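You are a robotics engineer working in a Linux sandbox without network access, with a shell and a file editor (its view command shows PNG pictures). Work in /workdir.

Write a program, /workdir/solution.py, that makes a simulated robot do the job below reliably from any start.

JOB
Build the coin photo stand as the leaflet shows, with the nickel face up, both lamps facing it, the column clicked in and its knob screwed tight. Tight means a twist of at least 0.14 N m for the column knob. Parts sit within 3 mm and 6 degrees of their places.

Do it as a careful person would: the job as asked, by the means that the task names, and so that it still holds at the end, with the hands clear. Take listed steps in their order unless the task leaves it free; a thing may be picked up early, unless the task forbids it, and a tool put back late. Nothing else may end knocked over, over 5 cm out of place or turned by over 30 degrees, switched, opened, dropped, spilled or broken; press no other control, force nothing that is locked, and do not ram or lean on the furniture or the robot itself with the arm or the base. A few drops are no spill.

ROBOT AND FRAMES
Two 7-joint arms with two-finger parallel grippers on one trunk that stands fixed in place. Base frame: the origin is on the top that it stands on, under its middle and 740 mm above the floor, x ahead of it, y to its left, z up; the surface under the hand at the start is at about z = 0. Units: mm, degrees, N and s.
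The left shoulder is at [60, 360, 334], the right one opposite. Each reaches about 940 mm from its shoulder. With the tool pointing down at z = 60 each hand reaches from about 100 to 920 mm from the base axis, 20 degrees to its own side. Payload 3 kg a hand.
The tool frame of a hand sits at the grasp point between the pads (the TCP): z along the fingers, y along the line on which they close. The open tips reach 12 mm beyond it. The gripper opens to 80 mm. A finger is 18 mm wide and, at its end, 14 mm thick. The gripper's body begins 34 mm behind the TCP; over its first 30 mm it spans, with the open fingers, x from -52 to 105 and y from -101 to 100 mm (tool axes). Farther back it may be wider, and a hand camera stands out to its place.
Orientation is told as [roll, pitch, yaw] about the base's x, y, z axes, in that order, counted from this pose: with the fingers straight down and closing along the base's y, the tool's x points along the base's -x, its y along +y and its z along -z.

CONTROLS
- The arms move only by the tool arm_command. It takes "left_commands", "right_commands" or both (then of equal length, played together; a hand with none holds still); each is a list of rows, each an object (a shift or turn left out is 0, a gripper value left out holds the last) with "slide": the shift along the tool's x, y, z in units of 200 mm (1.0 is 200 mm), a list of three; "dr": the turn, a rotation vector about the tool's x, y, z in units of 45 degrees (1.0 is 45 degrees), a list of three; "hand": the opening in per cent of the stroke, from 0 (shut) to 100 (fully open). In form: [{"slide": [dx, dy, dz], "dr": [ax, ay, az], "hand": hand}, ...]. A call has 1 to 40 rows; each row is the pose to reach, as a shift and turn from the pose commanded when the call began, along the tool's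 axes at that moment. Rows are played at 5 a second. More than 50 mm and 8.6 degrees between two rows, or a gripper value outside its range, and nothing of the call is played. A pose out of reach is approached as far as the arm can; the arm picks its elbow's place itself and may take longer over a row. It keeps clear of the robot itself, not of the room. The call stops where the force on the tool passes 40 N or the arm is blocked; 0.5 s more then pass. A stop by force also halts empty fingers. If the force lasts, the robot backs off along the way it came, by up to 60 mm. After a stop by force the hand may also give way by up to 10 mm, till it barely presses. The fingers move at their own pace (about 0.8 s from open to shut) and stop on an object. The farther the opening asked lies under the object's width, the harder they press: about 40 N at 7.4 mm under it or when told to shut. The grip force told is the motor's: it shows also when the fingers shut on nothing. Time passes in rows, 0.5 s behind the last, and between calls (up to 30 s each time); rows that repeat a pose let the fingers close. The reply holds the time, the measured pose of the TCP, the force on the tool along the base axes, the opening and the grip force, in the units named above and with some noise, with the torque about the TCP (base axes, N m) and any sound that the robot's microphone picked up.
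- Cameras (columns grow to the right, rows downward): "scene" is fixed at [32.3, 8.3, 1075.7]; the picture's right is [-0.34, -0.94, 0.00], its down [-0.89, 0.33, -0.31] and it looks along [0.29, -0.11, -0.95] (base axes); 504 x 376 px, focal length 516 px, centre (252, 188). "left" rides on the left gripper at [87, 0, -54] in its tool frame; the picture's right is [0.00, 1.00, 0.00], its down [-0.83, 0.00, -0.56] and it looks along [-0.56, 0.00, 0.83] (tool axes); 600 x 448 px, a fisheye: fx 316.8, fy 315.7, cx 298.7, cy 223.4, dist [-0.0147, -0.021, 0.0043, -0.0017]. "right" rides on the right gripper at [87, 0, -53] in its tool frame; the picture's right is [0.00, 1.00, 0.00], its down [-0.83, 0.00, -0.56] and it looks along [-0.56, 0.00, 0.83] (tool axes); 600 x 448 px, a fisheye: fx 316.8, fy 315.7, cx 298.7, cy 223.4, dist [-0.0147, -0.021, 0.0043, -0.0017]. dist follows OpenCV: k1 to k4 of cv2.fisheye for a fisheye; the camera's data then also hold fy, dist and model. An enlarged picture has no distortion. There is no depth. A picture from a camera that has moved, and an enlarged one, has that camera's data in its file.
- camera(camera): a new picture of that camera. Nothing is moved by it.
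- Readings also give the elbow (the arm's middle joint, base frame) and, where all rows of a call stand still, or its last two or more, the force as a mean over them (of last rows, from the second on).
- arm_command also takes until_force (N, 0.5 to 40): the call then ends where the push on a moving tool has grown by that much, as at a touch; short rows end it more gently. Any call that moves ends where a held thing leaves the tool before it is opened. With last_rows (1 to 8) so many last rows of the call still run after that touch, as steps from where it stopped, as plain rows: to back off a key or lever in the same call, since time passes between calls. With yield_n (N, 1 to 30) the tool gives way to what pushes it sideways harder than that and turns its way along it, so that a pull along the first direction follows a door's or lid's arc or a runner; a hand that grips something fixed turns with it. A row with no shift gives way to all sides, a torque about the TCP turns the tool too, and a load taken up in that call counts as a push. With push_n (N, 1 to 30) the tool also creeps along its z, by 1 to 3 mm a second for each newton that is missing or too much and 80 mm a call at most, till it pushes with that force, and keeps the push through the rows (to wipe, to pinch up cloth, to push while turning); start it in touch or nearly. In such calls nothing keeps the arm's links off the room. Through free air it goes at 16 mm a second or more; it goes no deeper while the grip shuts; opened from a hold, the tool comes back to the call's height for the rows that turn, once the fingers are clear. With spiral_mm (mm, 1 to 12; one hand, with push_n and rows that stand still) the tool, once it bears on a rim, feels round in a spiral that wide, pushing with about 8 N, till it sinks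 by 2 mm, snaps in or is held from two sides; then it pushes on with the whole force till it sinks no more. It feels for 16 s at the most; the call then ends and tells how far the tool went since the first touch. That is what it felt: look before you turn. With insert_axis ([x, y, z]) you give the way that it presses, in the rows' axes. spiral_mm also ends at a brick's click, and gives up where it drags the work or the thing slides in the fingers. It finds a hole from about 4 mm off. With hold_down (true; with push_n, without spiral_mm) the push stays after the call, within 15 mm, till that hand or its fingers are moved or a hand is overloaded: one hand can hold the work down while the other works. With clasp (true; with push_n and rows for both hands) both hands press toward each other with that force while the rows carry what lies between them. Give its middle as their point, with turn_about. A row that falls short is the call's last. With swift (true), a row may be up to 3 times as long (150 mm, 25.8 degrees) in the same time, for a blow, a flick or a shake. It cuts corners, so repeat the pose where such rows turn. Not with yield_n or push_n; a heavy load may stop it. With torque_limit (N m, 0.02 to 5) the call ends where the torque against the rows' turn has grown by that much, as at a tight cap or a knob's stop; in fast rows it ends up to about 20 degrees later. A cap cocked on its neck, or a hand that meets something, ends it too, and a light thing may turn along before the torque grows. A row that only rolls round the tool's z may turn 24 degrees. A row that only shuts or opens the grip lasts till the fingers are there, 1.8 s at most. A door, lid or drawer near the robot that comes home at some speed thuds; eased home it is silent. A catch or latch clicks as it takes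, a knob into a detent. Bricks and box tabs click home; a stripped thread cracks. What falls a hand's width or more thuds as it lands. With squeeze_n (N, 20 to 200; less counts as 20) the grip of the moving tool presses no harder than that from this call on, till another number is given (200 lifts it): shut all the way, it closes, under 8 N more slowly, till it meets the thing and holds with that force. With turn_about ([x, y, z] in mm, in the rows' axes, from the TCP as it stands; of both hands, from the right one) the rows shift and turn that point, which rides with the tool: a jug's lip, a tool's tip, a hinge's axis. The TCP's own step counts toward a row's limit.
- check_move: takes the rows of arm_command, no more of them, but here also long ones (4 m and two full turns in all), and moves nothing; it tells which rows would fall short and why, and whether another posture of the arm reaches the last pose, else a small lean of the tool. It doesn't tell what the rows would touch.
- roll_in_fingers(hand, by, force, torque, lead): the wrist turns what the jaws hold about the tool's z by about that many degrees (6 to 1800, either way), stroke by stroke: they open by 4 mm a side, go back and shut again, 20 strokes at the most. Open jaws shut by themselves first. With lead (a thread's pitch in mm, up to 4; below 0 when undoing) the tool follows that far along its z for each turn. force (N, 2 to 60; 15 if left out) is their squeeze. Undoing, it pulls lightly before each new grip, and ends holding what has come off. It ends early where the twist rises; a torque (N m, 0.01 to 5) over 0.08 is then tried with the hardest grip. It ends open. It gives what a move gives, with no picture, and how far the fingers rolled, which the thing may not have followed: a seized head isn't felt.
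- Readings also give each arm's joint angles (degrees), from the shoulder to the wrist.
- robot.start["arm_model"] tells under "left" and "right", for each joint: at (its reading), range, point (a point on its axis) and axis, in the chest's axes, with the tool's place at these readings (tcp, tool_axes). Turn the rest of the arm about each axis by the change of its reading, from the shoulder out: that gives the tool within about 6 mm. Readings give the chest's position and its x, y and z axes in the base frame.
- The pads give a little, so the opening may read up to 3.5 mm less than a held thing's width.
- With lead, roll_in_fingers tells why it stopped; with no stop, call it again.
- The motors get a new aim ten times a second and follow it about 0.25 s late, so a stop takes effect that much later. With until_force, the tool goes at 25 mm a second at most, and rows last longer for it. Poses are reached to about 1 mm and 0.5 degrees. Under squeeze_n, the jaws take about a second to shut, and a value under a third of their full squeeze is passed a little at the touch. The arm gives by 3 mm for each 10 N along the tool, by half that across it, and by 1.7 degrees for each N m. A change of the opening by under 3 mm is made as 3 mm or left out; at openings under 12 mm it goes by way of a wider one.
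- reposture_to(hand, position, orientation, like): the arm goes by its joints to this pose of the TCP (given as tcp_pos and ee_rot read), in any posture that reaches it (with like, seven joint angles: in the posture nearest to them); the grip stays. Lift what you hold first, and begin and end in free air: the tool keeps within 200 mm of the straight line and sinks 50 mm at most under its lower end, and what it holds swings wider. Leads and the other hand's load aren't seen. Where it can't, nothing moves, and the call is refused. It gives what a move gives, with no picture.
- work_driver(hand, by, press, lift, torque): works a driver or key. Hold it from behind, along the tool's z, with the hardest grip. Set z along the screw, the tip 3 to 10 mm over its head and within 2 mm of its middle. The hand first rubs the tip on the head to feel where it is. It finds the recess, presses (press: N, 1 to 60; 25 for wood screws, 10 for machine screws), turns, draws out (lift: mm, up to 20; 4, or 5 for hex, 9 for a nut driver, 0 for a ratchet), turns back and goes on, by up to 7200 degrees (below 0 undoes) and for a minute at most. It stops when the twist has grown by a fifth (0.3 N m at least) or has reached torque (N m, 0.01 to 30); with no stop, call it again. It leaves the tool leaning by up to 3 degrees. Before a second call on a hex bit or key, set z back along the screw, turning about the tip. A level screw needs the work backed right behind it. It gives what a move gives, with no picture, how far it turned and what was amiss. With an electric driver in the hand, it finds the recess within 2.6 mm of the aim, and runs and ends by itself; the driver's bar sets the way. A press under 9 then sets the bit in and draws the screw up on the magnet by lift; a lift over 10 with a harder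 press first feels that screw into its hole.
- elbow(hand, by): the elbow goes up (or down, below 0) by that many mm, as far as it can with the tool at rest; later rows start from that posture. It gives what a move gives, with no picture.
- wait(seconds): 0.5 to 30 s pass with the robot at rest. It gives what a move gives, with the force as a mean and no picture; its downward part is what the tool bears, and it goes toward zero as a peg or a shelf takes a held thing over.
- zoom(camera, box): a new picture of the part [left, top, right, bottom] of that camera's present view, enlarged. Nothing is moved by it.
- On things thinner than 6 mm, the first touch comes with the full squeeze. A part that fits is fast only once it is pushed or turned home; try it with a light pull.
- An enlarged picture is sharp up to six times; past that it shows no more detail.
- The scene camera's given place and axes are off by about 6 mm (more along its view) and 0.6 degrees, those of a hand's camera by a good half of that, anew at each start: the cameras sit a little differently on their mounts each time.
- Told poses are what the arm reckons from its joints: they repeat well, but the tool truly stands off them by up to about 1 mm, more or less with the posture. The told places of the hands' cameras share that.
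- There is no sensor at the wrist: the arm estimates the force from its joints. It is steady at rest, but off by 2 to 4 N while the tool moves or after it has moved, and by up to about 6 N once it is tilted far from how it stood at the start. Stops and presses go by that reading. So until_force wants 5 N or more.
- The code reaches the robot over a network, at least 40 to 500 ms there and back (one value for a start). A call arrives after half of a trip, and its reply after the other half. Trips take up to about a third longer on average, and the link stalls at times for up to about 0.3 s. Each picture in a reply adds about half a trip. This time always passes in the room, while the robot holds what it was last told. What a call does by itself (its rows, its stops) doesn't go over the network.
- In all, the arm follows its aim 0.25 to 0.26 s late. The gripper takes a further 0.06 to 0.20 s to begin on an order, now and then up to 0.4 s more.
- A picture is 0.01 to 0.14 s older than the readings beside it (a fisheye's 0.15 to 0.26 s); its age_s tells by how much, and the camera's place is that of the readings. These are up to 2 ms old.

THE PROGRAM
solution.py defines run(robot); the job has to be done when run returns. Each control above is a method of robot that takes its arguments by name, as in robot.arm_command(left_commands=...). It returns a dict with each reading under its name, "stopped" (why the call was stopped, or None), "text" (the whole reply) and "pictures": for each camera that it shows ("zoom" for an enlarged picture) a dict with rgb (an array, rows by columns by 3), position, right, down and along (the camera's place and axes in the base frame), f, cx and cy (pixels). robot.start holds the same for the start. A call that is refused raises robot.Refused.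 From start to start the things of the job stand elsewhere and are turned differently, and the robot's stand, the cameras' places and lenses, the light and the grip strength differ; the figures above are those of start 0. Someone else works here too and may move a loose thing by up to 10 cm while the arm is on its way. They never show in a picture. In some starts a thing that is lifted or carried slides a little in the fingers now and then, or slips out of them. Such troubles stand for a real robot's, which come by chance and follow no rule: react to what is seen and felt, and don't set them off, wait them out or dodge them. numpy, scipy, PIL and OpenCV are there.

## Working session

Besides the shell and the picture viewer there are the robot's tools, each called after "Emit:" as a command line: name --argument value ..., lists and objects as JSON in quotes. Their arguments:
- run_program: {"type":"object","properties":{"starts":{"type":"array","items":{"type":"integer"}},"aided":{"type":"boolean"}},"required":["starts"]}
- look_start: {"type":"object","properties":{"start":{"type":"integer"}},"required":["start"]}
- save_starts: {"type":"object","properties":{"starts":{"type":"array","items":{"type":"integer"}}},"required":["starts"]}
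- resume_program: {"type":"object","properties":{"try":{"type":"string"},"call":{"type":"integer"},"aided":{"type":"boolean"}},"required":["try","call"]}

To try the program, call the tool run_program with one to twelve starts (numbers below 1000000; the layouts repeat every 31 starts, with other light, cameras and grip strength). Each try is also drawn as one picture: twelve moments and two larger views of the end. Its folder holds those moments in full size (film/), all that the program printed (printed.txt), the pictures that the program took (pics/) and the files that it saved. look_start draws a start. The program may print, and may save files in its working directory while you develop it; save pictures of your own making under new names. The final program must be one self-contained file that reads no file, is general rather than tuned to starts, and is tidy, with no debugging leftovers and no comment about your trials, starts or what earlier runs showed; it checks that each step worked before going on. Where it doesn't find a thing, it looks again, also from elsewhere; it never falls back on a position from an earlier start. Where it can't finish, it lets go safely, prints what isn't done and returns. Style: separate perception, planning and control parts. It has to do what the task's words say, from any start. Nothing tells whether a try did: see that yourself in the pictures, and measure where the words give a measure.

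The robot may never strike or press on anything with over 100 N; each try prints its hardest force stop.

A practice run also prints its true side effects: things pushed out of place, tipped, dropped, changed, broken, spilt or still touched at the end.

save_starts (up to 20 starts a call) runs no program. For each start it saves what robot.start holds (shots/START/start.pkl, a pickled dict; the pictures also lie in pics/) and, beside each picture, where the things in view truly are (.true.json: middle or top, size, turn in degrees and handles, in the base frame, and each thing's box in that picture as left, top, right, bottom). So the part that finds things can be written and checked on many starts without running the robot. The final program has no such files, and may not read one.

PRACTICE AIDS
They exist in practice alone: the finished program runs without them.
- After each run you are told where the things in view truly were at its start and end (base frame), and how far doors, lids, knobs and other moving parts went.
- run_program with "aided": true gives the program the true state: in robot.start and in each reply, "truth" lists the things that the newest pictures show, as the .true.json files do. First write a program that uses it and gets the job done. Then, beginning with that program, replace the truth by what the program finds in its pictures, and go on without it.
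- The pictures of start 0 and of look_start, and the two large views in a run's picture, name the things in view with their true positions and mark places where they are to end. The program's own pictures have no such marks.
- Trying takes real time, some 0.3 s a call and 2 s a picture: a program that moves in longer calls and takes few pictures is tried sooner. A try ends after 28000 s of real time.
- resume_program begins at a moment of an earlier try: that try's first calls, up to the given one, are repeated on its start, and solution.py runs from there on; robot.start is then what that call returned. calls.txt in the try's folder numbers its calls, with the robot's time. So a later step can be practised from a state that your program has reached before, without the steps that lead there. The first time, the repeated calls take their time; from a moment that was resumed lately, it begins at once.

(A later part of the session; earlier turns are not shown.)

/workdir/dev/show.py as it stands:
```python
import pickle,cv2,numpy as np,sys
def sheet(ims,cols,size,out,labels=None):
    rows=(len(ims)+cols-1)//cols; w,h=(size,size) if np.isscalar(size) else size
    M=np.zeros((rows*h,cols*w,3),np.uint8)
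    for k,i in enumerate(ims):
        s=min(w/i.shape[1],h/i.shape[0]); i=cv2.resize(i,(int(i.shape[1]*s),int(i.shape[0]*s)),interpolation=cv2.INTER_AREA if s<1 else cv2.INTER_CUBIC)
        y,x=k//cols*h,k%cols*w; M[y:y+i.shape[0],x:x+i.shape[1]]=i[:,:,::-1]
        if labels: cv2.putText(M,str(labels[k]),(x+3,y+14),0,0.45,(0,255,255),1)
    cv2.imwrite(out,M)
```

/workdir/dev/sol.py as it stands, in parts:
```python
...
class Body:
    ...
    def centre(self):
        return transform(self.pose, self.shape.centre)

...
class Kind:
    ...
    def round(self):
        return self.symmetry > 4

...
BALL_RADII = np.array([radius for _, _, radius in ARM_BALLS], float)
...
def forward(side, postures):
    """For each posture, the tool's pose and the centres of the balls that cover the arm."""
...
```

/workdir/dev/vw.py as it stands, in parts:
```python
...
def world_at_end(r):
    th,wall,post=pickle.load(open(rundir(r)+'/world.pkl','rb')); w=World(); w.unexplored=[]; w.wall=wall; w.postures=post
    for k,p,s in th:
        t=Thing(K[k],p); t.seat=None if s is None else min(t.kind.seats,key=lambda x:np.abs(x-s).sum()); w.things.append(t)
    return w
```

```bash
cd /workdir && cat src/g_plan.py
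```

```text
# ======================================================================================
# Planning: free space, grasps and routes
# ======================================================================================

NEAR = 25.0
EITHER = dict.fromkeys(SIDES, 0)        # the arms that may be used, each with its cost
APPROACH = 30.0
HANDS_APART = 170.0     # from where a hand comes to take a part from the other
# The room above the table that may be taken by anything, and by a loose part.
HIGH_LAYER, LOW_LAYER = (Body(Shape([Prism(400, 900, 0, height, 530)]), np.eye(4)) for height in (268, 160))


@lru_cache
def hand_points(opening):
    """Points on the hand in the tool frame, and the room that each should keep."""
    parts = ((fingers(opening), 6, 0.0), (PALM, 11, 1.5), (WRIST, 20, 8))
    points = [np.concatenate([np.concatenate([solid.surface(step), solid.rims()]) for solid in shape.solids])
              for shape, step, _ in parts]
    return np.concatenate(points), np.concatenate([np.full(len(some), room)
                                                   for some, (_, _, room) in zip(points, parts)])


def way_out(tool):
    """The direction, as near to upward as can be, in which open fingers leave a part."""
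    return unit(Z - tool[2, 1] * tool[:3, 1])


def raised(tool, height):
    return shift(z=height) @ tool


class Hold(NamedTuple):
    """A way to hold a part, with the tool's pose in the part's frame."""
    cost: float
    width: float
    tool: np.ndarray


class Grasp(NamedTuple):
    """An arm at the place where it takes a part or lets it go."""
    side: str
    tool: np.ndarray
    posture: np.ndarray
    opening: float
    cost: float


class Transfer(NamedTuple):
    """Taking a part up and bringing it to a goal, which is a seat or a place to set it down."""
    pick: Grasp | None
    place: Grasp
    hold: Hold
    goal: np.ndarray
    seat: np.ndarray | None
    cost: float


class Handover(NamedTuple):
    """Taking a part up and passing it to the other hand, which takes it from its top."""
    pick: Grasp
    hold: Hold
    give: Grasp
    take: Grasp
    new_hold: Hold


class Drag(NamedTuple):
    """Pulling a part along a way with the tips of the shut fingers on its top."""
    touch: Grasp
    way: np.ndarray


class World:
    """What stands where, and how much room that leaves."""

    def __init__(self):
        self.things = []
        self.postures = {side: PARKED for side in SIDES}
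        self.wall = NEAREST_WALL
        self.unexplored = [HIGH_LAYER]
        self.clicked = False        # whether the column was last heard to click in
        self.failures = []          # the grasps that failed in the present step, each with its penalty

    def the(self, kind):
        return next(thing for thing in self.things if thing.kind is kind)

    def count(self, kind):
        return sum(thing.kind is kind for thing in self.things)

    def parts(self):
        return [thing for thing in self.things if thing.kind.seats]

    def loose_parts(self):
        return [part for part in self.parts() if part.seat is None]

    def movable_parts(self):
        return [part for part in self.parts() if part.seat is None or part.kind not in FASTENED]

    def next_parts(self):
        """The loose parts that would do for the next step."""
        return [part for part in self.loose_parts() if part.kind in self.undone()[:1]]

    def undone(self):
        """The steps whose parts are not in their seats."""
        seated = [part.kind for part in self.parts() if part.seat is not None]
        return tuple(kind for index, kind in enumerate(STEPS) if STEPS[:index + 1].count(kind) > seated.count(kind))

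    def free_seats(self, kind):
        return [seat for seat in kind.seats if not any(thing.seat is seat for thing in self.things)]

    def forget(self, thing):
        self.things = [other for other in self.things if other is not thing]

    def add(self, thing):
        self.things.append(thing)
        if thing.kind is BASE:
            for part in self.things:
                if part.seat is not None:
                    part.pose = thing.pose @ part.seat

    def move_base(self, place):
        """Gives the base a new pose; the parts on it go along."""
        base = self.the(BASE)
        motion = place @ inverse(base.pose)
        for thing in self.things:
            if thing is base or thing.seat is not None:
                thing.pose = motion @ thing.pose

    def doubt(self, grasp):
        """The cost of a grasp for being like others that have failed."""
        return sum(penalty for failed, penalty in self.failures
                   if failed.side == grasp.side and apart(failed.tool, grasp.tool) < 12)

    def blockers(self, *ignore):
        return [thing.bulk for thing in self.things if thing not in ignore]

    def obstacles(self, side, *ignore, parked=True):
        other = opposite(side)
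        arm = arm_body(other, tuple(PARKED if parked else self.postures[other]))
        return [*room_bodies(self.wall), *self.unexplored, arm, *self.blockers(*ignore)]

    def seat_pose(self, seat):
        return self.the(BASE).pose @ seat

    def depth(self, part):
        """How far a loose part reaches down into one of its seats."""
        offsets = [part.pose[:3, 3] - self.seat_pose(seat)[:3, 3] for seat in part.kind.seats]
        return max([0] + [part.kind.entry - z for x, y, z in offsets if np.hypot(x, y) < 6])


@lru_cache
def room_bodies(wall):
    """The table, the walls, the shelf and the robot's fixed parts."""
    prisms = [Prism(2000, 2000, -200, 0), Prism(200, 2000, 0, 2000, 970), Prism(200, 2000, 715, 2000, 700),
              Prism(2000, 200, 0, 2000, 0, wall - 200), *ROBOT_FEET.shape.solids]
    return [Body(Shape([prism]), np.eye(4)) for prism in prisms]


@lru_cache
def arm_body(side, posture):
    tools, balls = forward(side, posture)
    centres, radii = [*balls[0], transform(tools[0], -60 * Z)], [*BALL_RADII, 115]
    return Body(Shape([Prism(radius, None, z - radius, z + radius, x, y)
                       for (x, y, z), radius in zip(centres, radii)]), np.eye(4))


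def gaps(points, rooms, obstacles):
    """For each obstacle and each set of points, the least spare room, up to NEAR."""
    spare = np.full((len(obstacles), len(points)), NEAR)
    reach = rooms.max() + NEAR
    low, high = points.min((0, 1)) - reach, points.max((0, 1)) + reach
    for row, body in zip(spare, obstacles):
        corners = transform(body.pose, body.shape.vertices)
        first, last = corners.min(0), corners.max(0)
        if np.all(first < high) and np.all(last > low):
            near = (points > first - reach) & (points < last + reach)
            sets, members = np.nonzero(near[..., 0] & near[..., 1] & near[..., 2])
            np.minimum.at(row, sets, body.distance(points[sets, members]) - rooms[members])
    return spare


def nearness(room):
    return 3 * np.maximum(0, 1 - room / 9) ** 2


def crowding(tools, opening, obstacles):
    """The cost of the hand's nearness to obstacles at these tool poses; infinite where it touches."""
    points, rooms = hand_points(round(opening))
    spare = gaps(np.array([transform(tool, points) for tool in tools]), rooms, obstacles).min(1)
    return np.inf if spare.min() < 0 else nearness(spare).sum()


def arm_room(side, postures, obstacles):
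    """The least room round an arm's links in each posture."""
    return gaps(forward(side, postures)[1], BALL_RADII, obstacles).min(0)


def best_posture(side, tool, ends, obstacles, start=None):
    """The best posture at a tool pose from which the arm also gets to the poses `ends`, and its cost."""
    found = postures_for(side, tool)
    costs = strain(found) + (0 if start is None else np.abs(found - start).max(1) / 90)
    order = np.argsort(costs)[:60:2]
    if len(order) == 0:
        return None, np.inf
    for index in order[arm_room(side, found[order], obstacles) > 18][:6]:
        others = [posture_near(side, end, found[index]) for end in ends]
        if all(other is not None and np.abs(other - found[index]).max() < 45
               and arm_room(side, other, obstacles) > 10 for other in others):
            return found[index], costs[index] + strain(np.array([found[index], *others])).max() / 2
    return None, np.inf


def points_down(tool):
    return tool[2, 2] < -0.2 and abs(tool[2, 1]) < 0.6


def tilt_cost(tools):
    return (angle_between(tools[..., :3, 2], -Z) / 35) ** 2


def grasps_at(tool, width, rise, obstacles):
    """For each arm that can, the grasp at a tool pose which it can enter and leave from above.

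    `obstacles` names the arms that may be used, each with what it has to keep clear of.
    """
    if not points_down(tool):
        return []
    sweep = [pose(step * way_out(tool)) @ tool for step in (0, 15, 35, 65)]
    cost, opening, sides = np.inf, width, list(obstacles)
    for spare, extra in ((13, 0), (7, 1.5)):
        if cost > 2 + extra:
            cost, opening = min((cost, opening),
                                (extra + crowding(sweep, width + spare, obstacles[sides[0]]), width + spare))
    if cost == np.inf:
        return []
    found = [(side, *best_posture(side, tool, [raised(tool, rise)], obstacles[side])) for side in sides]
    return [Grasp(side, tool, posture, opening, cost + tilt_cost(tool) + effort) for side, posture, effort in found
            if posture is not None]


def contact(kind, width, tool):
    """The points, one for each square mm, at which a finger's pad bears on a part."""
    pad = transform(tool, PAD + width / 2 * Y)
    touched = pad[kind.shape.distance(pad) < 0.7]
    slips_off = kind.round and not (np.any(touched[:, 0] > 3) and np.any(touched[:, 0] < -3))
    return touched[:0] if slips_off else touched


@lru_cache
def usual_holds(kind):
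    """The holds that suit the fitting of a kind of part, the best first."""
    found = []
    for grip in kind.grips:
        for tilt in grip.tilts:
            for back in (0, 5, 10, 14) if abs(tilt) >= 30 else (0,):
                tool = pose(grip.point) @ turn(Z, grip.heading) @ DOWN @ turn(Y, tilt) @ shift(z=-back)
                if len(contact(kind, grip.width, tool)) >= 36:
                    seen_end_on = angle_between(tool[:3, :3] @ CAMERA_MOUNT[:3, 3], Z) < 20
                    cost = grip.cost + min(abs(tilt), 30) / 6 + back / 5 + seen_end_on * grip.point[2] / 6
                    found.append(Hold(cost, grip.width, tool))
    return sorted(found, key=lambda hold: hold.cost)


@lru_cache
def all_holds(kind):
    """Holds all over a kind of part; they cost more the less they touch and the further off its middle."""
    across = [(turn(Z, heading), width) for heading, width in {(grip.heading, grip.width) for grip in kind.grips}]
    end_to_end = [(pose(kind.shape.centre) @ turn(X, 90), kind.shape.high[2])] * kind.reversible
    found = []
    for frame, width in across + end_to_end:
        corners = transform(inverse(frame), kind.shape.vertices)
        xs, _, zs = (spread(column.min(), column.max(), np.ptp(column) / 7) for column in corners.T)
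        for x, z, tilt in itertools.product(xs, zs, range(0, 360, 15)):
            tool = frame @ shift(x, 0, z) @ turn(Y, tilt) @ shift(z=-PAD[:, 2].max())
            touched = contact(kind, width, tool)
            if len(touched) >= 32:
                lever = length(cross(touched.mean(0) - kind.shape.centre, tool[:3, 1]))
                found.append(Hold(200 / len(touched) + lever / 12, width, tool))
    return found


def approaches(part, hold):
    """The tool poses, with their costs, that lead to a hold. Closing fingers right a leaning part a little."""
    rolls = (0,) if is_flat(part, 4) else (0, 10, -10)
    tools = [(place @ hold.tool @ about(8 * Z, turn(X, roll)), abs(roll) / 4)
             for roll in rolls for place in same_poses(part)]
    return [(tool, cost) for tool, cost in tools if points_down(tool)]


def holds_with_room(world, part):
    """Of all holds of a part, those for which the hand has room, the best first."""
    obstacles, found = world.obstacles("left"), []
    for hold in all_holds(part.kind):
        with suppress(ValueError):
            tools, costs = map(np.array, zip(*approaches(part, hold)))
            room = spare_room(tools, hold.width + 7, None, obstacles).min(0)
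            found.append((hold.cost + (costs + tilt_cost(tools) + nearness(room))[room > 0].min(), hold))
    return [hold for _, hold in sorted(found, key=lambda entry: entry[0])]


def picks(world, part, hold, sides):
    """For each arm that can, its best grasp of a part in a given hold; the best first."""
    obstacles = {side: world.obstacles(side) for side in sides}
    found = [grasp._replace(cost=grasp.cost + cost + sides[grasp.side] + world.doubt(grasp))
             for tool, cost in approaches(part, hold) for grasp in grasps_at(tool, hold.width, 90, obstacles)]
    found.sort(key=lambda grasp: grasp.cost)
    return [grasp for index, grasp in enumerate(found)
            if grasp.cost < np.inf and all(grasp.side != better.side for better in found[:index])]


def best_place(world, part, goals, hold, side, rise):
    """The best grasp for letting a part go at one of the goals, and that goal."""
    others = world.obstacles(side, part)
    found = [(grasp._replace(cost=grasp.cost + world.doubt(grasp)), goal) for goal in goals
             for grasp in grasps_at(goal @ hold.tool, hold.width, rise, {side: [*others, Body(part.shape, goal)]})]
    return min(found, key=lambda entry: entry[0].cost, default=(None, None))


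def plan_fitting(world, part, sides, limit):
    """The best transfer of a part straight to a free seat, if one costs less than the limit."""
    kind, best = part.kind, None
    for hold in usual_holds(kind):
        camera_below = hold.tool[2, 0] < -0.6
        if hold.cost >= limit or camera_below or kind is KNOB and hold.tool[2, 2] > -0.999:
            continue
        for pick in picks(world, part, hold, sides):
            for seat in world.free_seats(kind) if hold.cost + pick.cost < limit else ():
                goals = [world.seat_pose(seat) @ twin for twin in kind.twins]
                place, goal = best_place(world, part, goals, hold, pick.side, kind.entry + 45)
                if place and hold.cost + pick.cost + place.cost < limit:
                    limit = hold.cost + pick.cost + place.cost
                    best = Transfer(pick, place, hold, goal, seat, limit)
    return best


def free_spots(world, part):
    """Places on the table or on a board where a part may be set down, the best first."""
    grid = np.array([(x, y, 0.0) for x in range(170, 620, 20) for y in range(-520, 340, 20)])
    boards = [thing for thing in world.things if thing.kind in (STAGE_BOARD, CAMERA_BOARD)]
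    for board in boards:
        inset = np.abs(transform(inverse(board.pose), grid)[:, :2]) - board.shape.high[:2]
        grid[inset.max(1) < -25, 2] = BOARD_TOP
    others = [body for body in world.obstacles("left", part) if body.shape.high[2] > 0]
< truncated lines 346-374 >
... the hand already; upright if that can be.

    Where the fingers reach under the part, it is let go from a little higher.
    """
    rests, spots = part.kind.rests + part.kind.rare_rests, free_spots(world, part)
    for height, rest, spot in itertools.product((0, 7, 14), rests, spots):
        place, goal = place_at_spot(world, part, hold, side, level_rests(part, hold, rest), spot + height * Z)
        if place and place.cost < np.inf:
            return Transfer(None, place, hold, goal, None, place.cost)
    return None


@contextmanager
def supposed(part, place):
    """Gives a part another pose for the time of a trial."""
    now, part.pose = part.pose, place
    try:
        yield
    finally:
        part.pose = now


def plan_setting_down(world, part, sides, holds, rest, is_useful, first_will_do=False):
    """The best transfer that sets a part down in a given way of resting, at a useful place."""
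    best, limit, spots = None, np.inf, free_spots(world, part)[:14]
    for hold in holds:
        rests = level_rests(part, hold, rest)
        for pick in picks(world, part, hold, sides) if rests and hold.cost + 4 < limit else ():
            for rank, spot in enumerate(spots):
                so_far = hold.cost + pick.cost + rank / 3
                if so_far + 2 >= limit:
                    break
                place, goal = place_at_spot(world, part, hold, pick.side, rests, spot)
                if place and so_far + place.cost < limit:
                    with supposed(part, settled(part.at(goal))):
                        if is_useful():
                            limit = so_far + place.cost
                            best = Transfer(pick, place, hold, goal, None, limit)
                    if best and first_will_do:
                        return best
    return best


def second_hold(part, first):
    """A hold from the top that leaves room for a hand which has the part already, or None."""
    hand = [Body(shape, first.tool) for shape in (fingers(first.width), fingers(first.width + 13), PALM, WRIST)]
    found = [hold._replace(tool=twin @ hold.tool) for hold in usual_holds(part.kind) for twin in part.kind.twins
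             if hold.tool[2, 2] < -0.7 and hold.tool[2, 0] > -0.3]
    costs = [hold.cost + crowding([hold.tool @ shift(z=-back) for back in (0, 20, 50)], hold.width + 13, hand)
             for hold in found]
    return found[np.argmin(costs)] if min(costs) < 12 else None


def plan_meeting(world, part, side, holds):
    """The best grasps at which two hands can meet over the table in their holds of a part, or None."""
    across = align(holds[0].tool[:3, 2] - holds[1].tool[:3, 2], -SIDES[side] * Y)
    best, limit = None, np.inf
    for height, spin in itertools.product((260, 340, 420), range(10, 360, 30)):
        grasps = []
        for name, hold in zip((side, opposite(side)), holds):
            tool, obstacles = shift(430, 0, height) @ turn(Y, spin) @ across @ hold.tool, world.obstacles(name, part)
            away = tool @ shift(z=-HANDS_APART)
            posture, effort = best_posture(name, tool, [away], obstacles)
            cost = height / 100 + effort + 5 * crowding([tool, away], 80, obstacles)
            grasps.append(Grasp(name, tool, posture, hold.width + 13, cost))
        if grasps[0].cost + grasps[1].cost < limit:
            best, limit = grasps, grasps[0].cost + grasps[1].cost
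    return best


def plan_handover(world, part, sides):
    """A way to right a part with both hands, or None."""
    for hold in sorted(holds_with_room(world, part), key=lambda hold: hold.cost - 8 * hold.tool[2, 2]):
        new_hold = hold.tool[2, 2] > 0.4 and second_hold(part, hold)
        for pick in picks(world, part, hold, sides) if new_hold else ():
            meeting = plan_meeting(world, part, pick.side, (hold, new_hold))
            if meeting:
                return Handover(pick, hold, *meeting, new_hold)
    return None


def uprightness(part):
    return abs(part.pose[2, 2]) if part.kind.reversible else part.pose[2, 2]


def is_overturned(part):
    """Whether one hand can't right a part: it is upside down, or a low one that stands on its rim."""
    return uprightness(part) < (0.6 if part.kind.mark else -0.3)


def plan_usual(world, part, sides):
    """A part goes straight to its seat if a good grasp allows it; else it is first stood up or turned."""
    def fitting(arms=EITHER, limit=20):
        return plan_fitting(world, part, arms, limit)

    def standing(arms=EITHER):
        return plan_setting_down(world, part, arms, holds, UPRIGHT, fitting)

    kind, holds = part.kind, usual_holds(part.kind)
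    lying = min((kind.rests + kind.rare_rests)[1:], key=lambda rest: abs(rest[2, 2]) - rest[2, :2] @ part.pose[2, :2])
    if is_overturned(part):
        return plan_handover(world, part, sides)
    return (fitting(sides) or standing(sides)
            or uprightness(part) < 0.6 and plan_setting_down(world, part, sides, holds, lying, standing, True)
            or fitting(sides, np.inf))


def plan_moving(world, part, sides):
    """A transfer that takes a part, in any hold, from a tight place to a free one."""
    def is_useful():
        return plan_usual(world, part, EITHER)

    holds = holds_with_room(world, part)[:60]
    return (plan_setting_down(world, part, sides, holds, settled(part), is_useful, True)
            or plan_setting_down(world, part, sides, holds, part.pose, is_useful, True))


def touches(world, part, sides):
    """The places of an arm at which its shut fingers rest on a part's top with their edge, the best first."""
    top = np.append(part.centre[:2], transform(part.pose, part.shape.vertices)[:, 2].max())
    obstacles, found = {side: world.obstacles(side, part) for side in sides}, []
    for heading, tilt, off_centre in itertools.product(range(0, 360, 15), (45, 52, 57, 62), (0, 7)):
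        tool = pose(top) @ turn(Z, heading) @ shift(off_centre) @ turn(Y, tilt) @ DOWN @ shift(9, 0, -12)
        found += [grasp._replace(cost=grasp.cost + off_centre / 2 + world.doubt(grasp))
                  for grasp in grasps_at(tool, 0, APPROACH, obstacles)]
    return sorted((grasp for grasp in found if grasp.cost < np.inf), key=lambda grasp: grasp.cost)


def plan_drag(world, part, sides):
    """The shortest way to pull a part to where it can be grasped, or None."""
    options, skin, others = touches(world, part, sides)[:6], part.shape.skin[0], world.obstacles("left", part)
    for distance, heading in itertools.product((20, 30, 45, 65, 90), range(0, 360, 30) if options else ()):
        way = distance * turn(Z, heading)[:3, 0]
        steps = [pose(share * way) for share in np.linspace(0, 1, 7)]
        room = gaps(np.array([transform(step @ part.pose, skin) for step in steps]), np.zeros(len(skin)), others)
        for touch in options if np.all(room.min(1) > np.minimum(room[:, 0] - 1, 3)) else ():
            tools = [step @ touch.tool for step in steps]
            if (crowding(tools, 0, world.obstacles(touch.side, part)) < np.inf
                    and posture_near(touch.side, tools[-1], touch.posture) is not None):
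                with supposed(part, steps[-1] @ part.pose):
                    if plan_usual(world, part, EITHER):
                        return Drag(touch._replace(opening=0), way)
                break
    return None


def plan_transfer(world, part, sides):
    return plan_usual(world, part, sides) or plan_moving(world, part, sides) or plan_drag(world, part, sides)


def in_the_way(world, part):
    """A loose part that has to be moved before another can be grasped, or None."""
    for other in sorted(world.loose_parts(), key=lambda other: other.distance(part.centre)):
        if other is not part and other.distance(part.centre) < 130:
            world.forget(other)
            helps = plan_transfer(world, part, EITHER)
            world.add(other)
            if helps:
                return other
    return None


def plan_look(world, side, start, thing, earlier=()):
    """Tool poses and postures from which a hand's camera sees a thing well, the best first."""
    obstacles, blockers = world.obstacles(side), world.blockers(thing)
    points = thing.shape.lines[1][thin_out(len(thing.shape.lines[1]), 80)]
    points = transform(thing.pose, points[points[:, 2] > 2])
    options = []
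    for heading, slant, distance in itertools.product(range(0, 360, 30), (12, 36), (140, 200, 290)):
        tool = turn(Z, heading) @ DOWN @ turn(Y, 24 - slant)
        sight = tool[:3, :3] @ turn(Y, -24)[:3, 2]
        eye = thing.centre - (distance + thing.shape.radius) * sight
        tool[:3, 3] = eye - tool[:3, :3] @ CAMERA_MOUNT[:3, 3]
        hidden = np.any([body.hides(points, eye) for body in blockers], 0).mean()
        alike = sum(max(0, 1 - angle_between(sight, view.pose[:3, 2]) / 50) for view in earlier)
        edge_on = 1 - abs(sight @ thing.pose[:3, 1]) if thing.kind is LAMP else 0
        options.append((8 * hidden + 5 * alike + 5 * edge_on + distance / 70 - slant / 30, tool))
    found = []
    for cost, tool in sorted(options, key=lambda option: option[0]):
        if len(found) < 6 and spare_room(tool[None], 80, None, obstacles).min() > 16:
            posture, effort = best_posture(side, tool, [], obstacles, start)
            found += [] if posture is None else [(cost + effort, tool, posture)]
    return [option[1:] for option in sorted(found, key=lambda option: option[0])]


def spare_room(tools, opening, load, obstacles):
    """For each obstacle and tool pose, the room round the hand and its load, a body in the tool frame."""
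    points, rooms = hand_points(round(opening))
    if load is not None:
        carried = np.concatenate([solid.rims() for solid in load.shape.solids] + [load.shape.skin[0][::3]])
        points = np.concatenate([points, transform(load.pose, carried)])
        rooms = np.concatenate([rooms, np.zeros(len(carried))])
    placed = points @ tools[:, :3, :3].transpose(0, 2, 1) + tools[:, None, :3, 3]
    return gaps(placed, rooms, obstacles)


class Router:
    """Finds a way for an arm from one posture to another, as straight moves of its joints."""

    def __init__(self, side, start, goal, opening, load, obstacles, refused=()):
        self.side, self.ends, self.refused = side, np.array([start, goal]), refused
        self.opening, self.load, self.obstacles = opening, load, obstacles
        room = self.room(self.ends)
        self.room_at_ends = np.minimum(room, np.where(room < 0, NEAR, room).min(0))

    def room(self, postures):
        """For each obstacle and posture, the room round the hand and the arm."""
        tools, balls = forward(self.side, postures)
        return np.minimum(spare_room(tools, self.opening, self.load, self.obstacles),
                          gaps(balls, BALL_RADII, self.obstacles) + 8)

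    def is_free(self, route):
        """Whether a route keeps its distance; near an end that is tight it may keep less."""
        for first, last in zip(route, route[1:]):
            steps = np.linspace(first, last, int(np.abs(last - first).max() / 2.5) + 2)
            from_ends = np.abs(steps[:, None] - self.ends).max(2)
            needed = np.minimum(20, (self.room_at_ends[:, None] + 0.4 * from_ends).min(2) - 2)
            if (any(np.abs(steps - posture).max(1).min() < 5 for posture in self.refused)
                    or any(np.any(self.room(steps[some]) < needed[:, some]) for some in (np.s_[::5], np.s_[:]))):
                return False
        return True

    def exits(self, posture):
        """The free ways from a posture upward and, near the arm's own foot, outward; the shortest first."""
        tool = forward(self.side, posture)[0][0]
        outward = (tool[:3, 3] - shoulder(self.side)) * (1, 1, 0)
        ways = [Z, Z + 1.2 * unit(outward)][:1 + (length(outward) < 280)]
        higher = (posture_near(self.side, pose(height * way) @ tool, posture)
                  for height in (60, 130, 210) for way in ways)
        return [[posture], *([posture, end] for end in higher if end is not None and self.is_free([posture, end]))]

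    def plan(self):
        if self.room_at_ends[:, 1].min() < -3:
            return None
        if self.is_free(self.ends):
            return list(self.ends)
        ups, downs = (self.exits(end) for end in self.ends)
        middle = self.ends.mean(0)
        for between in ([], [np.r_[middle[0], READY[1:6], middle[6]]], [np.r_[READY[:6], middle[6]]]):
            for up, down in sorted(itertools.product(range(len(ups)), range(len(downs))), key=sum):
                if self.is_free([ups[up][-1], *between, downs[down][-1]]):
                    return ups[up] + between + downs[down][::-1]
        route = self.grow(ups, downs)
        return route and self.shorten(route)

    def grow(self, ups, downs):
        """Grows branches from both ends in random directions till two of them can be joined."""
        chance, middle = np.random.default_rng(0), self.ends.mean(0)
        for attempt in range(400):
            mine, theirs = (ups, downs) if attempt % 2 else (downs, ups)
            aim = np.clip(middle + chance.normal(0, 15 + attempt / 8, 7), JOINT_LOW + 10, JOINT_HIGH - 10)
            branch = min(mine, key=lambda branch: length(branch[-1] - aim))
            aim = branch[-1] + (aim - branch[-1]) * min(1, 50 / length(aim - branch[-1]))
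            tool = forward(self.side, aim)[0][0]
            if tool[2, 2] < -0.3 and tool[2, 3] < 650 and self.is_free([branch[-1], aim]):
                mine.append([*branch, aim])
                other = min(theirs, key=lambda branch: length(branch[-1] - aim))
                if self.is_free([aim, other[-1]]):
                    return mine[-1] + other[::-1] if mine is ups else other + mine[-1][::-1]
        return None

    def shorten(self, route):
        short = route[:1]
        while len(route) > 1:
            skip = next(index for index in range(len(route) - 1, 0, -1)
                        if index == 1 or self.is_free([route[0], route[index]]))
            route = route[skip:]
            short.append(route[0])
        return short


def waypoints(side, route):
    """A route's postures and enough between them to keep each move short."""
    for first, last in zip(route, route[1:]):
        ends = forward(side, np.array([first, last]))[0][:, :3, 3]
        turns = np.abs(last - first)
        count = int(max(turns[:6].max() / 50, turns[6] / 100, length(ends[1] - ends[0]) / 300))
        yield from np.linspace(first, last, count + 2)[1:]


def tool_path(side, first, last):
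    """The tool's poses, each a short step apart, on the straight move of the joints between two postures."""
    tools = forward(side, np.linspace(first, last, 200))[0]
    path = [tools[0]]
    for tool in tools:
        twist = pose_to_twist(inverse(path[-1]) @ tool)
        if length(twist[:3]) > 20 or length(twist[3:]) > 5:
            path.append(tool)
    return [*path[1:], tools[-1]]
```

```bash
cd /workdir && cat src/h_control.py src/f_kin.py && sed -n 160,188p src/b_shapes.py && sed -n 168,183p src/d_detect.py && cat dev/vw.py
```

```text
# ======================================================================================
# Control: one arm
# ======================================================================================

STROKE = 80.0
FAST, SLOW, CREEP, FEEL = 30.0, 5.0, 1.5, 0.5       # mm for each row of a move
GIVE = 0.35                                         # mm by which an arm yields to each newton


class Setback(Exception):
    """A step did not go as planned."""


class NoWay(Setback):
    """An arm can't get to a place."""


class Stuck(Setback):
    """A part holds in its seat against a light pull."""


class Misplaced(Setback):
    """A thing is not where it was."""

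    def __init__(self, thing):
        super().__init__(f"the {thing.kind.name} is not where it was")
        self.thing = thing


class Arm:
    """An arm with its gripper and its camera."""

    def __init__(self, robot, side, world):
        self.robot, self.side, self.world = robot, side, world
        self.mount_error = np.eye(4)
        self.held = self.hold = self.width = None       # the part in the fingers, its pose there, its width
        self.commanded = np.eye(4)
        self.slack = 0.0        # how far a push has left the robot's own aim under the commanded pose
        self.read(robot.start)

    @property
    def load(self):
        """The held part as a body in the tool frame, or None."""
        return self.held and Body(self.held.shape, self.hold)

    @property
    def downward(self):
        """The way down, in the tool's axes."""
        return list(-self.tool[2, :3])

    def read(self, reply):
        """Takes in a reply's readings and notices a part that has left the fingers."""
        def value(name):
            return np.array(reply[f"{self.side}_{name}"], float)

        rotation = Rotation.from_euler("xyz", value("ee_rot"), degrees=True).as_matrix()
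        self.tool = pose(value("tcp_pos"), rotation) @ DOWN
        self.opening, self.force = float(value("gripper_width")), value("force")
        self.stopped, self.text = reply["stopped"], reply["text"]
        self.world.postures[self.side] = self.posture = value("joint angles")
        sounds = " ".join(line for line in self.text.splitlines() if line.startswith("heard"))
        if "snap" in sounds or "pop" in sounds:
            self.world.clicked = sounds.rfind("snap") > sounds.rfind("pop")
        if apart(self.commanded, self.tool) > 2:
            self.commanded = self.tool
        if self.held:
            part, self.held.pose = self.held, self.tool @ self.hold
            if self.opening < self.width - 6:
                self.held = None
                raise Misplaced(part)

    def command(self, rows, **options):
        self.read(self.robot.arm_command(**{f"{self.side}_commands": rows}, **options))

    def rest(self, seconds):
        self.read(self.robot.wait(seconds=seconds))

    def rows_for(self, tools):
        steps = [pose_to_twist(inverse(raised(self.commanded, -self.slack)) @ tool) for tool in tools]
        return [{"slide": list(step[:3] / 200), "dr": list(step[3:] / 45)} for step in steps]

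    def follow(self, tools, **options):
        """Moves the tool through poses that lie close together; returns whether nothing stopped it."""
        rows = self.rows_for(tools)
        self.commanded, self.slack = tools[-1], 0
        self.command(rows, **options)
        return not self.stopped

    def move(self, goal, pace=FAST, **options):
        """Moves the tool along a straight line; returns whether nothing stopped it."""
        start = self.commanded
        twist = pose_to_twist(inverse(start) @ goal)
        count = int(max(length(twist[:3]) / pace, length(twist[3:]) / min(pace, 6))) + 1
        line = [start @ twist_to_pose(twist * (index + 1) / count) for index in range(count)]
        if all(self.follow(line[first:first + 40], **options) for first in range(0, count, 40)):
            return True
        done = (inverse(start) @ self.tool)[:3, 3] @ twist[:3] / (twist[:3] @ twist[:3] + 1e-9)
        self.commanded = start @ twist_to_pose(twist * np.clip(done, 0, 1))
        self.rest(0.5)
        return False

    def go(self, goal, pace=FAST):
        """A straight move that is to meet nothing."""
        for _ in range(3):
            if not self.move(goal, pace):
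                raise Setback("the hand met something")
            if apart(self.tool, goal) < 3:
                return
        raise NoWay("the arm falls short")

    def feel(self, goal):
        """A straight move with next to no force; returns False if it is stopped twice at one place."""
        stop = None
        while not self.move(goal, FEEL, until_force=5):
            if stop is not None and apart(self.tool, stop) < 0.7:
                return False
            stop = self.tool
        return True

    def travel(self, tool, like):
        """Goes round the obstacles to a tool pose, in the posture that is nearest to a given one."""
        goal, refused = posture_near(self.side, tool, like), []
        obstacles = self.world.obstacles(self.side, self.held, parked=False)
        for _ in range(0 if goal is None else 8):
            route = Router(self.side, self.posture, goal, self.opening, self.load, obstacles, refused).plan()
            if route is None:
                break
            try:
                for posture in waypoints(self.side, route):
                    self.take_posture(posture)
                return
            except self.robot.Refused:
                if not self.steer(posture, obstacles):
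                    refused.append(posture)
                elif apart(self.tool, tool) < 4:
                    return
        raise NoWay("the arm finds no way there")

    def steer(self, posture, obstacles):
        """Leads only the tool along the way to a posture; returns whether it got there."""
        tools = tool_path(self.side, self.posture, posture)
        verdict = self.robot.check_move(**{f"{self.side}_commands": self.rows_for(tools[::-2][::-1])})
        if "fall short" in verdict["text"]:
            return False
        room = min(15, arm_room(self.side, self.posture, obstacles)[0] - 5)
        for some in (tools[first:first + 4] for first in range(0, len(tools), 4)):
            if not self.follow(some):
                raise Setback("the arm met something")
            if apart(self.tool, some[-1]) > 4 or arm_room(self.side, self.posture, obstacles)[0] < room:
                return False
        return True

    def take_posture(self, posture):
        tool = forward(self.side, posture)[0][0]
        angles = Rotation.from_matrix((tool @ DOWN)[:3, :3]).as_euler("xyz", degrees=True)
        reply = self.robot.reposture_to(hand=self.side, position=list(tool[:3, 3]), orientation=list(angles),
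                                        like=list(posture))
        self.commanded, self.slack = tool, 0
        self.read(reply)
        if self.stopped:
            self.rest(1)
            raise Setback("the arm met something")

    def park(self):
        if np.abs(self.posture - PARKED).max() > 8:
            self.travel(forward(self.side, PARKED)[0][0], PARKED)

    def rise(self, height):
        """Lifts the hand to a height, if it is lower and can get there."""
        if self.tool[2, 3] < height - 5:
            with suppress(NoWay):
                self.travel(raised(self.tool, height - self.tool[2, 3]), self.posture)

    def open(self, opening):
        self.held = None
        self.command([{"hand": 100 * min(opening / STROKE, 1)}])

    def take(self, part, width, place):
        """Shuts the fingers on a part, which that brings to a given pose."""
        self.command([{"hand": 0}] * 4, squeeze_n=part.kind.squeeze)
        if not -4.5 < self.opening - width < 2.5:
            raise Setback(f"the fingers did not close on the {part.kind.name}")
        self.held, self.hold, self.width, part.pose = part, inverse(self.tool) @ place, self.opening, place

    def press(self, force, rows, **options):
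        """Pushes straight down."""
        self.command([{}] * min(rows, 40), push_n=force, insert_axis=self.downward, **options)
        self.commanded, self.slack = self.tool, GIVE * max(0, self.force[2])

    def screw(self, torque, lead):
        """Screws down what lies between the fingers by some turns; returns whether it took the torque."""
        self.held, self.slack = None, 0
        self.read(self.robot.roll_in_fingers(hand=self.side, by=1800, force=20, torque=torque, lead=lead))
        self.commanded = self.tool
        return "torque asked for" in self.text

    def look(self, *details):
        """A wide view, and an enlarged one of each detail, which is a point and a radius."""
        self.rest(0.5)
        hand = [Body(fingers(self.opening), self.tool), Body(PALM, self.tool)]
        wide = View(self.robot.camera(camera=self.side)["pictures"][self.side], self.mount_error, hand)
        views = [wide]
        for point, radius in details:
            middle = wide.project(point)
            half = max(30, radius * wide.focal[0] / length(point - wide.pose[:3, 3]))
            corners = np.clip([middle - half, middle + half], 0, wide.size)
            if np.all(corners[1] - corners[0] > 30):
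                reply = self.robot.zoom(camera=self.side, box=[int(value) for value in corners.flat])
                views.append(View(reply["pictures"]["zoom"], self.mount_error, hand))
        return views


# ======================================================================================
# Planning: the arms' kinematics
# ======================================================================================

SIDES = {"left": 1, "right": -1}
JOINT_AXES = (2, 1, 2, 1, 2, 1, 2)
LINKS = np.array([(0, 0, 0), (0, 0, 0), (0, 0, 316), (82.5, 0, 0), (-82.5, 0, 384), (0, 0, 0), (-88, 0, 0)])
TOOL_LENGTH = 207.0
JOINT_LOW = np.array([-164, -99, -164, 6, -164, -33, -209.0])
JOINT_HIGH = np.array([164, 99, 164, 174, 164, 179, 119.0])
PARKED = np.array([0, -35, 0, 105, 0, 110, -45.0])
READY = np.array([0, -25, 0, 135, 0, 70, -45.0])
CAMERA_MOUNT = shift(87, 0, -54) @ turn(Y, -34.2) @ turn(Z, 90)
# Balls that cover an arm: the joint that carries each, its centre there and its radius.
ARM_BALLS = ((2, (0, 0, -70), 62), (2, (0, 0, 0), 62), (3, (0, 55, 0), 68), (3, (0, -55, 0), 68),
             (3, (-82, 0, 70), 62), (3, (-82, 0, 160), 62), (3, (-82, 0, 240), 75),
             (4, (0, 50, -80), 58), (4, (0, -50, -80), 58), (4, (0, 65, 0), 64), (4, (0, -65, 0), 64),
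             (5, (-45, 0, 0), 70), (6, (0, 0, -5), 62))
BALL_RADII = np.array([radius for _, _, radius in ARM_BALLS], float)


def opposite(side):
    return next(other for other in SIDES if other != side)


def shoulder(side):
    return np.array([60, 360 * SIDES[side], 334.0])


def spins(axis, angles):
    """Rotations about a coordinate axis by angles in radians."""
    first, second = (axis + 1) % 3, (axis + 2) % 3
    matrices = np.zeros((len(angles), 3, 3))
    matrices[:, axis, axis] = 1
    matrices[:, first, first] = matrices[:, second, second] = np.cos(angles)
    matrices[:, second, first], matrices[:, first, second] = np.sin(angles), -np.sin(angles)
    return matrices


def forward(side, postures):
    """For each posture, the tool's pose and the centres of the balls that cover the arm."""
    angles = np.radians(np.atleast_2d(postures))
    angles[:, ::2] *= -SIDES[side]
    place, axes, frames = shoulder(side), np.eye(3), []
    for axis, link, angle in zip(JOINT_AXES, LINKS, angles.T):
        place, axes = place + axes @ link, axes @ spins(axis, angle)
        frames.append((place, axes))
    tools = np.tile(np.eye(4), (len(angles), 1, 1))
    tools[:, :3, :3], tools[:, :3, 3] = axes, place + TOOL_LENGTH * axes[:, :, 2]
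    return tools, np.stack([frames[joint][0] + frames[joint][1] @ centre for joint, centre, _ in ARM_BALLS], 1)


def postures_for(side, tool, last_joint=np.arange(-204, 116, 4.0)):
    """The postures that reach a tool pose, solved in closed form for each angle of the last joint."""
    mirror = np.array([1, -SIDES[side], 1])
    axes, place = tool[:3, :3] * mirror * mirror[:, None], (tool[:3, 3] - shoulder(side)) * mirror
    q7 = np.radians(last_joint)
    hand = axes @ spins(2, -q7)
    wrist = place - TOOL_LENGTH * axes[:, 2] - hand @ LINKS[6]
    upper, lower = LINKS[2] + LINKS[3], LINKS[4]
    found = []
    with np.errstate(invalid="ignore"):
        bend = (length(wrist) ** 2 - upper @ upper - lower @ lower) / (2 * length(upper) * length(lower))
        q4 = np.arccos(bend) + np.radians(angle_between(upper, lower))
        in_forearm, in_hand = upper @ spins(1, q4) + lower, np.einsum("nji,nj->ni", hand, wrist)
        swing = np.arccos(in_forearm[:, 2] / np.hypot(in_hand[:, 0], in_hand[:, 2]))
        for q6 in np.array([swing, -swing]) - np.arctan2(in_hand[:, 0], in_hand[:, 2]):
            in_wrist = np.einsum("nij,nj->ni", spins(1, q6), in_hand)
            q5 = np.arctan2(in_forearm[:, 1], in_forearm[:, 0]) - np.arctan2(in_wrist[:, 1], in_wrist[:, 0])
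            arm = hand @ spins(1, -q6) @ spins(2, -q5) @ spins(1, -q4)
            for sign in (1, -1):
                q1 = np.arctan2(sign * arm[:, 1, 2], sign * arm[:, 0, 2])
                q3 = np.arctan2(sign * arm[:, 2, 1], -sign * arm[:, 2, 0])
                angles = np.degrees([q1, sign * np.arccos(arm[:, 2, 2]), q3, q4, q5, q6])
                found.append(np.vstack([(angles + 180) % 360 - 180, last_joint]).T)
    found = np.concatenate(found)
    return found[np.all((found > JOINT_LOW + 4) & (found < JOINT_HIGH - 4), axis=1)]


def posture_near(side, tool, posture):
    """The posture for a tool pose that is nearest to a given one, or None."""
    found = postures_for(side, tool, posture[6] + np.arange(-40, 40.1, 1))
    return found[length(found - posture).argmin()] if len(found) else None


def strain(postures):
    """How unwelcome postures are: twisted, near the joints' stops, nearly stretched or folded."""
    room = np.minimum(postures - JOINT_LOW, JOINT_HIGH - postures)
    return ((postures[:, 2] / 70) ** 2 + (postures[:, 4] / 120) ** 2 + (postures[:, 0] / 120) ** 2
            + (np.maximum(0, 22 - room) ** 2).sum(1) / 120
            + np.maximum(0, 55 - postures[:, 3]) / 10 + np.maximum(0, postures[:, 3] - 162))

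def board(name, a, b, holders, holes=()):
    """A parts board: felt with a wooden rim, and holders on it."""
    return Kind(name, Shape([Prism(a - 4, b - 4, 0, BOARD_TOP, colours=(FELT,)), *holders], holes, 5),
                bulk=Shape([Prism(a, b, 0, BOARD_TOP), *holders]))


STAGE_BOARD = board("stage parts board", 105, 110,
                    [Prism(16.5, 10.5, BOARD_TOP, 22.5, -50, y, colours=(WOOD,)) for y in (5, 70)])
CAMERA_BOARD = board("camera parts board", 110, 120, [Prism(17, 17, BOARD_TOP, 28, -65, 70, colours=(WOOD,))],
                     [Prism(10.8, 10.8, BOARD_TOP, 28, -65, 70)])
LEAFLET = Kind("leaflet", Shape([Prism(210, 0.5, 0, 297, colours=(WHITE, GREY))], step=8),
               rests=(turn(X, -27),), bulk=Shape([Prism(214, 88, 0, 301, 0, 84)]))
SURROUNDINGS = Kind("surroundings", Shape([Prism(100, None, 0, 20)], step=20))
NEAREST_WALL = -585.0

# The camera's post and the arms' feet, with the margin that the robot keeps round them.
ROBOT_FEET = Body(Shape([Prism(50, 45, 0, 1100), *(prism for y in (360, -360) for prism in (
    Prism(80, 98, 0, 150, -20, y), Prism(96, None, 0, 95, 60, y), Prism(83, None, 0, 400, 60, y)))]), np.eye(4))
PAD = np.array([(x, 0, z) for x in spread(-9, 9, 1) for z in spread(-8, 12, 1)])
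PALM = Shape([Prism(20, 12.6, -60, -34, 0, y) for y in spread(-101, 101, 25)])
WRIST = Shape([Prism(30, 101, -100, -60), Prism(18, 18, -84, -43, 94), Prism(30, 18, -130, -64, 56),
               Prism(14, 20, -88, -45, -38), Prism(46, None, -160, -100), Prism(30, 92, -145, -100)])


def fingers(opening):
    return Shape([prism for side in (1, -1) for prism in (
        Prism(9, 7, -8, 12, 0, side * (opening / 2 + 7)),
        Prism(11, 14.5, -34, -8, 0, side * (opening / 2 + 14.5)))])
        return np.mean(other.distance(transform(one.pose, one.shape.skin[0])) < 0) > 0.25
    return any(buried(thing, other) and other.kind.seats or other.bulk.distance(thing.centre) < -1.5
               or other.kind.seats and buried(other, thing) for other in others)


def find_wall(views):
    """Where the wall on the right meets the table."""
    line = np.stack(np.meshgrid(np.arange(180.0, 740, 8), np.arange(NEAREST_WALL + 20, -900, -3), [0]), -1)[:, :, 0]
    shown = count = 0
    for view in views:
        pixels = view.project(line)
        seen = view.sample(view.clear, pixels, 0)
        shown += (seen * view.sample(view.edge_map(4), pixels, headings_of(view.project(line + X) - pixels))).sum(1)
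        count += seen.sum(1)
    score = shown / (count + 10)
    return line[score.argmax(), 0, 1] + 10 if score.max() > 0.55 else NEAREST_WALL
from common import *
K={k.name:k for k in NAMES.values()}
def rundir(r): return glob.glob(f'/workdir/runs/{r}*')[0] if '_' not in r else f'/workdir/runs/{r}'
def load(r): return pickle.load(open(rundir(r)+'/pics.pkl','rb'))
def toolof(d): return pose(d['tcp_pos'],Rotation.from_euler('xyz',d['ee_rot'],degrees=True).as_matrix())@DOWN
def view_of(e):
    n,h,name,q,d,things,E,truth=e; T=toolof(d)
    v=View({**q,'rgb':cv2.imdecode(q['rgb'],-1)},E,[Body(fingers(d['gripper_width']),T),Body(PALM,T)]); v.tool=T; v.n=n; v.hand=h
    return v,[Thing(K[k],p) for k,p,s in things]
if __name__=='__main__':
    P={e[0]:e for e in load(sys.argv[1])}; ims=[]; raw='raw' in sys.argv
    for n in [int(a) for a in sys.argv[2:] if a.isdigit()]:
        v,th=view_of(P[n]); im=v.rgb.copy() if raw else draw(v,th,th)
        if im.shape[0]!=600: im=np.pad(im,((0,600-im.shape[0]),(0,0),(0,0)))
        cv2.putText(im,str(n),(5,20),0,.7,(255,255,0),2); ims.append(im)
    sheet(ims,min(3,len(ims)),(600,600) if len(ims)<4 else (500,500),'m.png')
def world_at_end(r):
    th,wall,post=pickle.load(open(rundir(r)+'/world.pkl','rb')); w=World(); w.unexplored=[]; w.wall=wall; w.postures=post
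    for k,p,s in th:
        t=Thing(K[k],p); t.seat=None if s is None else min(t.kind.seats,key=lambda x:np.abs(x-s).sum()); w.things.append(t)
    return w
```

```bash
cd /workdir && export OMP_NUM_THREADS=1 && grep -n "leant" runs/*/log.txt | cut -c1-260 | head -30; cd dev && cat common.py | head -40; python3 - <<'E'
from vw import *
for q in ([16,17,-28,139,36,67,-10],[-13,19,5,131,56,54,37]):
    t,b=forward('right',np.array(q,float))
    print(t[0][:3,3].round(), t[0][:3,2].round(2))
    for c,r in zip(b[0],BALL_RADII): print('  ',c.round(),r,'ymin',round(c[1]-r),'zmin',round(c[2]-r))
w=world_at_end('042_start48')
print(w.wall)
for t in w.things: print(t.kind.name,t.centre.round())
E
python3 vw.py 042_start48 28 33 37 40 raw
```

```text
runs/042_start48/log.txt:160:169 t270 repo r  [ 423.7 -366.7   96.7] [ 19.  38. -24.] q [16,17,-28,139,36,67,-10] w 36.6 g 0.0 F [0.  0.2 1.9] M [-0.06  0.01 -0.18] dq43 STOP the right wrist leant on something, up to 17 N stops so far: 1 stopped (right hand): 
runs/042_start48/log.txt:170:178 t290 repo r  [ 423.8 -367.5   97.1] [ 19.  38. -23.] q [17,17,-29,139,36,67,-10] w 36.6 g 0.0 F [1.3 0.1 3.2] M [-0.34  0.15 -0.03] dq44 STOP the right wrist leant on something, up to 21 N stops so far: 2 stopped (right hand): 
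runs/042_start48/log.txt:516:539 t823 repo r  [ 552.  -326.7  115.5] [  1.  44. -89.] q [-10,19,2,131,57,54,36] w 29.0 g 0.1 F [-0.1  1.2  2.6] M [-0.28  0.07 -0.18] dq3 STOP the right wrist leant on something, up to 19 N stops so far: 3 stopped (right hand): 
runs/042_start48/log.txt:519:541 t834 repo r  [ 529.5 -346.5  100. ] [  7.  12. -46.] q [4,14,-4,140,28,33,22] w 29.0 g 0.0 F [1.3 1.3 1.6] M [-0.23  0.16 -0.09] dq0  the right wrist leant on something, up to 6 N stops so far: 3
runs/042_start48/log.txt:526:548 t849 repo r  [ 552.1 -325.8  116.5] [  0.  45. -89.] q [-13,19,5,131,56,54,37] w 29.0 g 0.1 F [ 0.1 -0.7  2.3] M [-0.08  0.1  -0.2 ] dq1  the right wrist leant on something, up to 27 N stops so far: 3
runs/042_start48/log.txt:527:549 t850 repo r  [ 552.2 -324.1  116.2] [  0.  45. -89.] q [-13,20,5,131,56,55,37] w 29.0 g 0.1 F [0.6 0.7 1.4] M [-0.09  0.08 -0.08] dq9 STOP the right wrist leant on something, up to 42 N hardest press of base, trunk or arm so fa
runs/042_start48/log.txt:530:551 t860 repo r  [ 528.9 -346.1   99.4] [  7.  13. -46.] q [2,14,-2,140,28,33,22] w 29.0 g 0.0 F [-1.2 -0.2  0.7] M [-0.04 -0.22 -0.13] dq1  the right wrist leant on something, up to 5 N hardest press of base, trunk or arm so far: 
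runs/042_start48/log.txt:537:558 t877 repo r  [ 550.1 -329.8  113.5] [  0.  43. -88.] q [-12,19,4,131,55,54,37] w 29.0 g 0.1 F [-0.6  0.9  2.9] M [-0.38  0.04 -0.22] dq2 STOP the right wrist leant on something, up to 12 N hardest press of base, trunk or arm so
runs/042_start48/log.txt:540:560 t890 repo r  [ 529.  -348.   100.4] [  7.  12. -46.] q [3,14,-3,140,27,33,23] w 29.0 g 0.1 F [1.4 0.9 2.8] M [-0.18  0.13 -0.06] dq1  the right wrist leant on something, up to 5 N hardest press of base, trunk or arm so far: 33 
import sys,pickle,json,glob,time,os
sys.path.insert(0,'/workdir/dev')
from sol import *
import sol
from show import sheet
np.set_printoptions(suppress=True,precision=2,linewidth=200)
NAMES={'photo stand base':BASE,'coin stage':STAGE,'nickel capsule':CAPSULE,'diffuser tube':TUBE,'plug-in lamp':LAMP,'height spacer':SPACER,'camera arm':ARM,'macro camera':CAMERA,'square column':COLUMN,'column knob':KNOB,'photo stand leaflet':LEAFLET,'stage parts board':STAGE_BOARD,'camera parts board':CAMERA_BOARD}
def truth_of(s):
    out={}
    for f in glob.glob(f'/workdir/shots/{s}/pics/*.true.json'):
        t=json.load(open(f)); t=t if isinstance(t,list) else t['things']
        for e in t:
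            if e['name'] in NAMES: out[(e['name'],tuple(e['centre']))]=e
    return list(out.values())
def draw(view,bodies,blockers=(),col=(0,255,255),im=None,k=1):
    im=cv2.resize(view.rgb,None,fx=k,fy=k,interpolation=cv2.INTER_CUBIC) if im is None else im
    for b in bodies:
        P,_=view.edge_points(b,[o for o in blockers if o is not b])
        for u,v in view.project(transform(b.pose,P)): cv2.circle(im,(int(((u+.5)*k-.5)*16),int(((v+.5)*k-.5)*16)),12,col,-1,cv2.LINE_AA,4)
    return im
def survey(s):
    D=pickle.load(open(f'/workdir/runs/008_start{s}/data.pkl','rb')); E={h:np.eye(4) for h in('left','right')}; V=[]
    for h,n,p,T,q in D:
        if n=='wide': v=View(p,E[h],[Body(fingers(80),T),Body(PALM,T)]); v.hand=h; V.append(v)
    return V,E
STARTS=(0,1,2,3,4,5,6,8,9,10,12,13)
[ 426. -370.   97.] [-0.41  0.53 -0.74]
   [ 129. -340.  569.] 62.0 ymin -402 zmin 507
   [ 149. -335.  636.] 62.0 ymin -397 zmin 574
   [ 237. -299.  607.] 68.0 ymin -367 zmin 539
   [ 216. -406.  622.] 68.0 ymin -474 zmin 554
   [ 328. -376.  588.] 62.0 ymin -438 zmin 526
   [ 365. -394.  508.] 62.0 ymin -456 zmin 446
   [ 397. -411.  437.] 75.0 ymin -486 zmin 362
   [ 457. -388.  387.] 58.0 ymin -446 zmin 329
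   [ 390. -460.  373.] 58.0 ymin -518 zmin 315
   [ 500. -393.  318.] 64.0 ymin -457 zmin 254
   [ 412. -487.  299.] 64.0 ymin -551 zmin 235
   [ 483. -460.  279.] 70.0 ymin -530 zmin 209
   [ 512. -482.  255.] 62.0 ymin -544 zmin 193
[ 555. -329.  119.] [ 0.    0.7  -0.72]
   [ 138. -378.  567.] 62.0 ymin -440 zmin 505
   [ 160. -383.  633.] 62.0 ymin -445 zmin 571
   [ 245. -339.  608.] 68.0 ymin -407 zmin 540
   [ 230. -448.  604.] 68.0 ymin -516 zmin 536
   [ 343. -408.  587.] 62.0 ymin -470 zmin 525
   [ 388. -413.  509.] 62.0 ymin -475 zmin 447
   [ 427. -416.  439.] 75.0 ymin -491 zmin 364
   [ 499. -398.  406.] 58.0 ymin -456 zmin 348
   [ 420. -441.  363.] 58.0 ymin -499 zmin 305
   [ 551. -395.  343.] 64.0 ymin -459 zmin 279
   [ 449. -452.  287.] 64.0 ymin -516 zmin 223
   [ 527. -449.  290.] 70.0 ymin -519 zmin 220
   [ 554. -477.  270.] 62.0 ymin -539 zmin 208
-585.0
base [342. 101.  21.]
leaflet [593.  26. 133.]
stage parts board [337. 343.  11.]
camera parts board [ 319. -174.   13.]
camera arm [358. 102. 125.]
spacer [397. 103.  78.]
coin stage [320. 101.  29.]
column [397. 103.  78.]
macro camera [322. 101. 130.]
diffuser tube [320. 101.  45.]
knob [397. 103. 145.]
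lamp [322.  35.  47.]
nickel capsule [320. 101.  40.]
lamp [318. 167.  47.]
```

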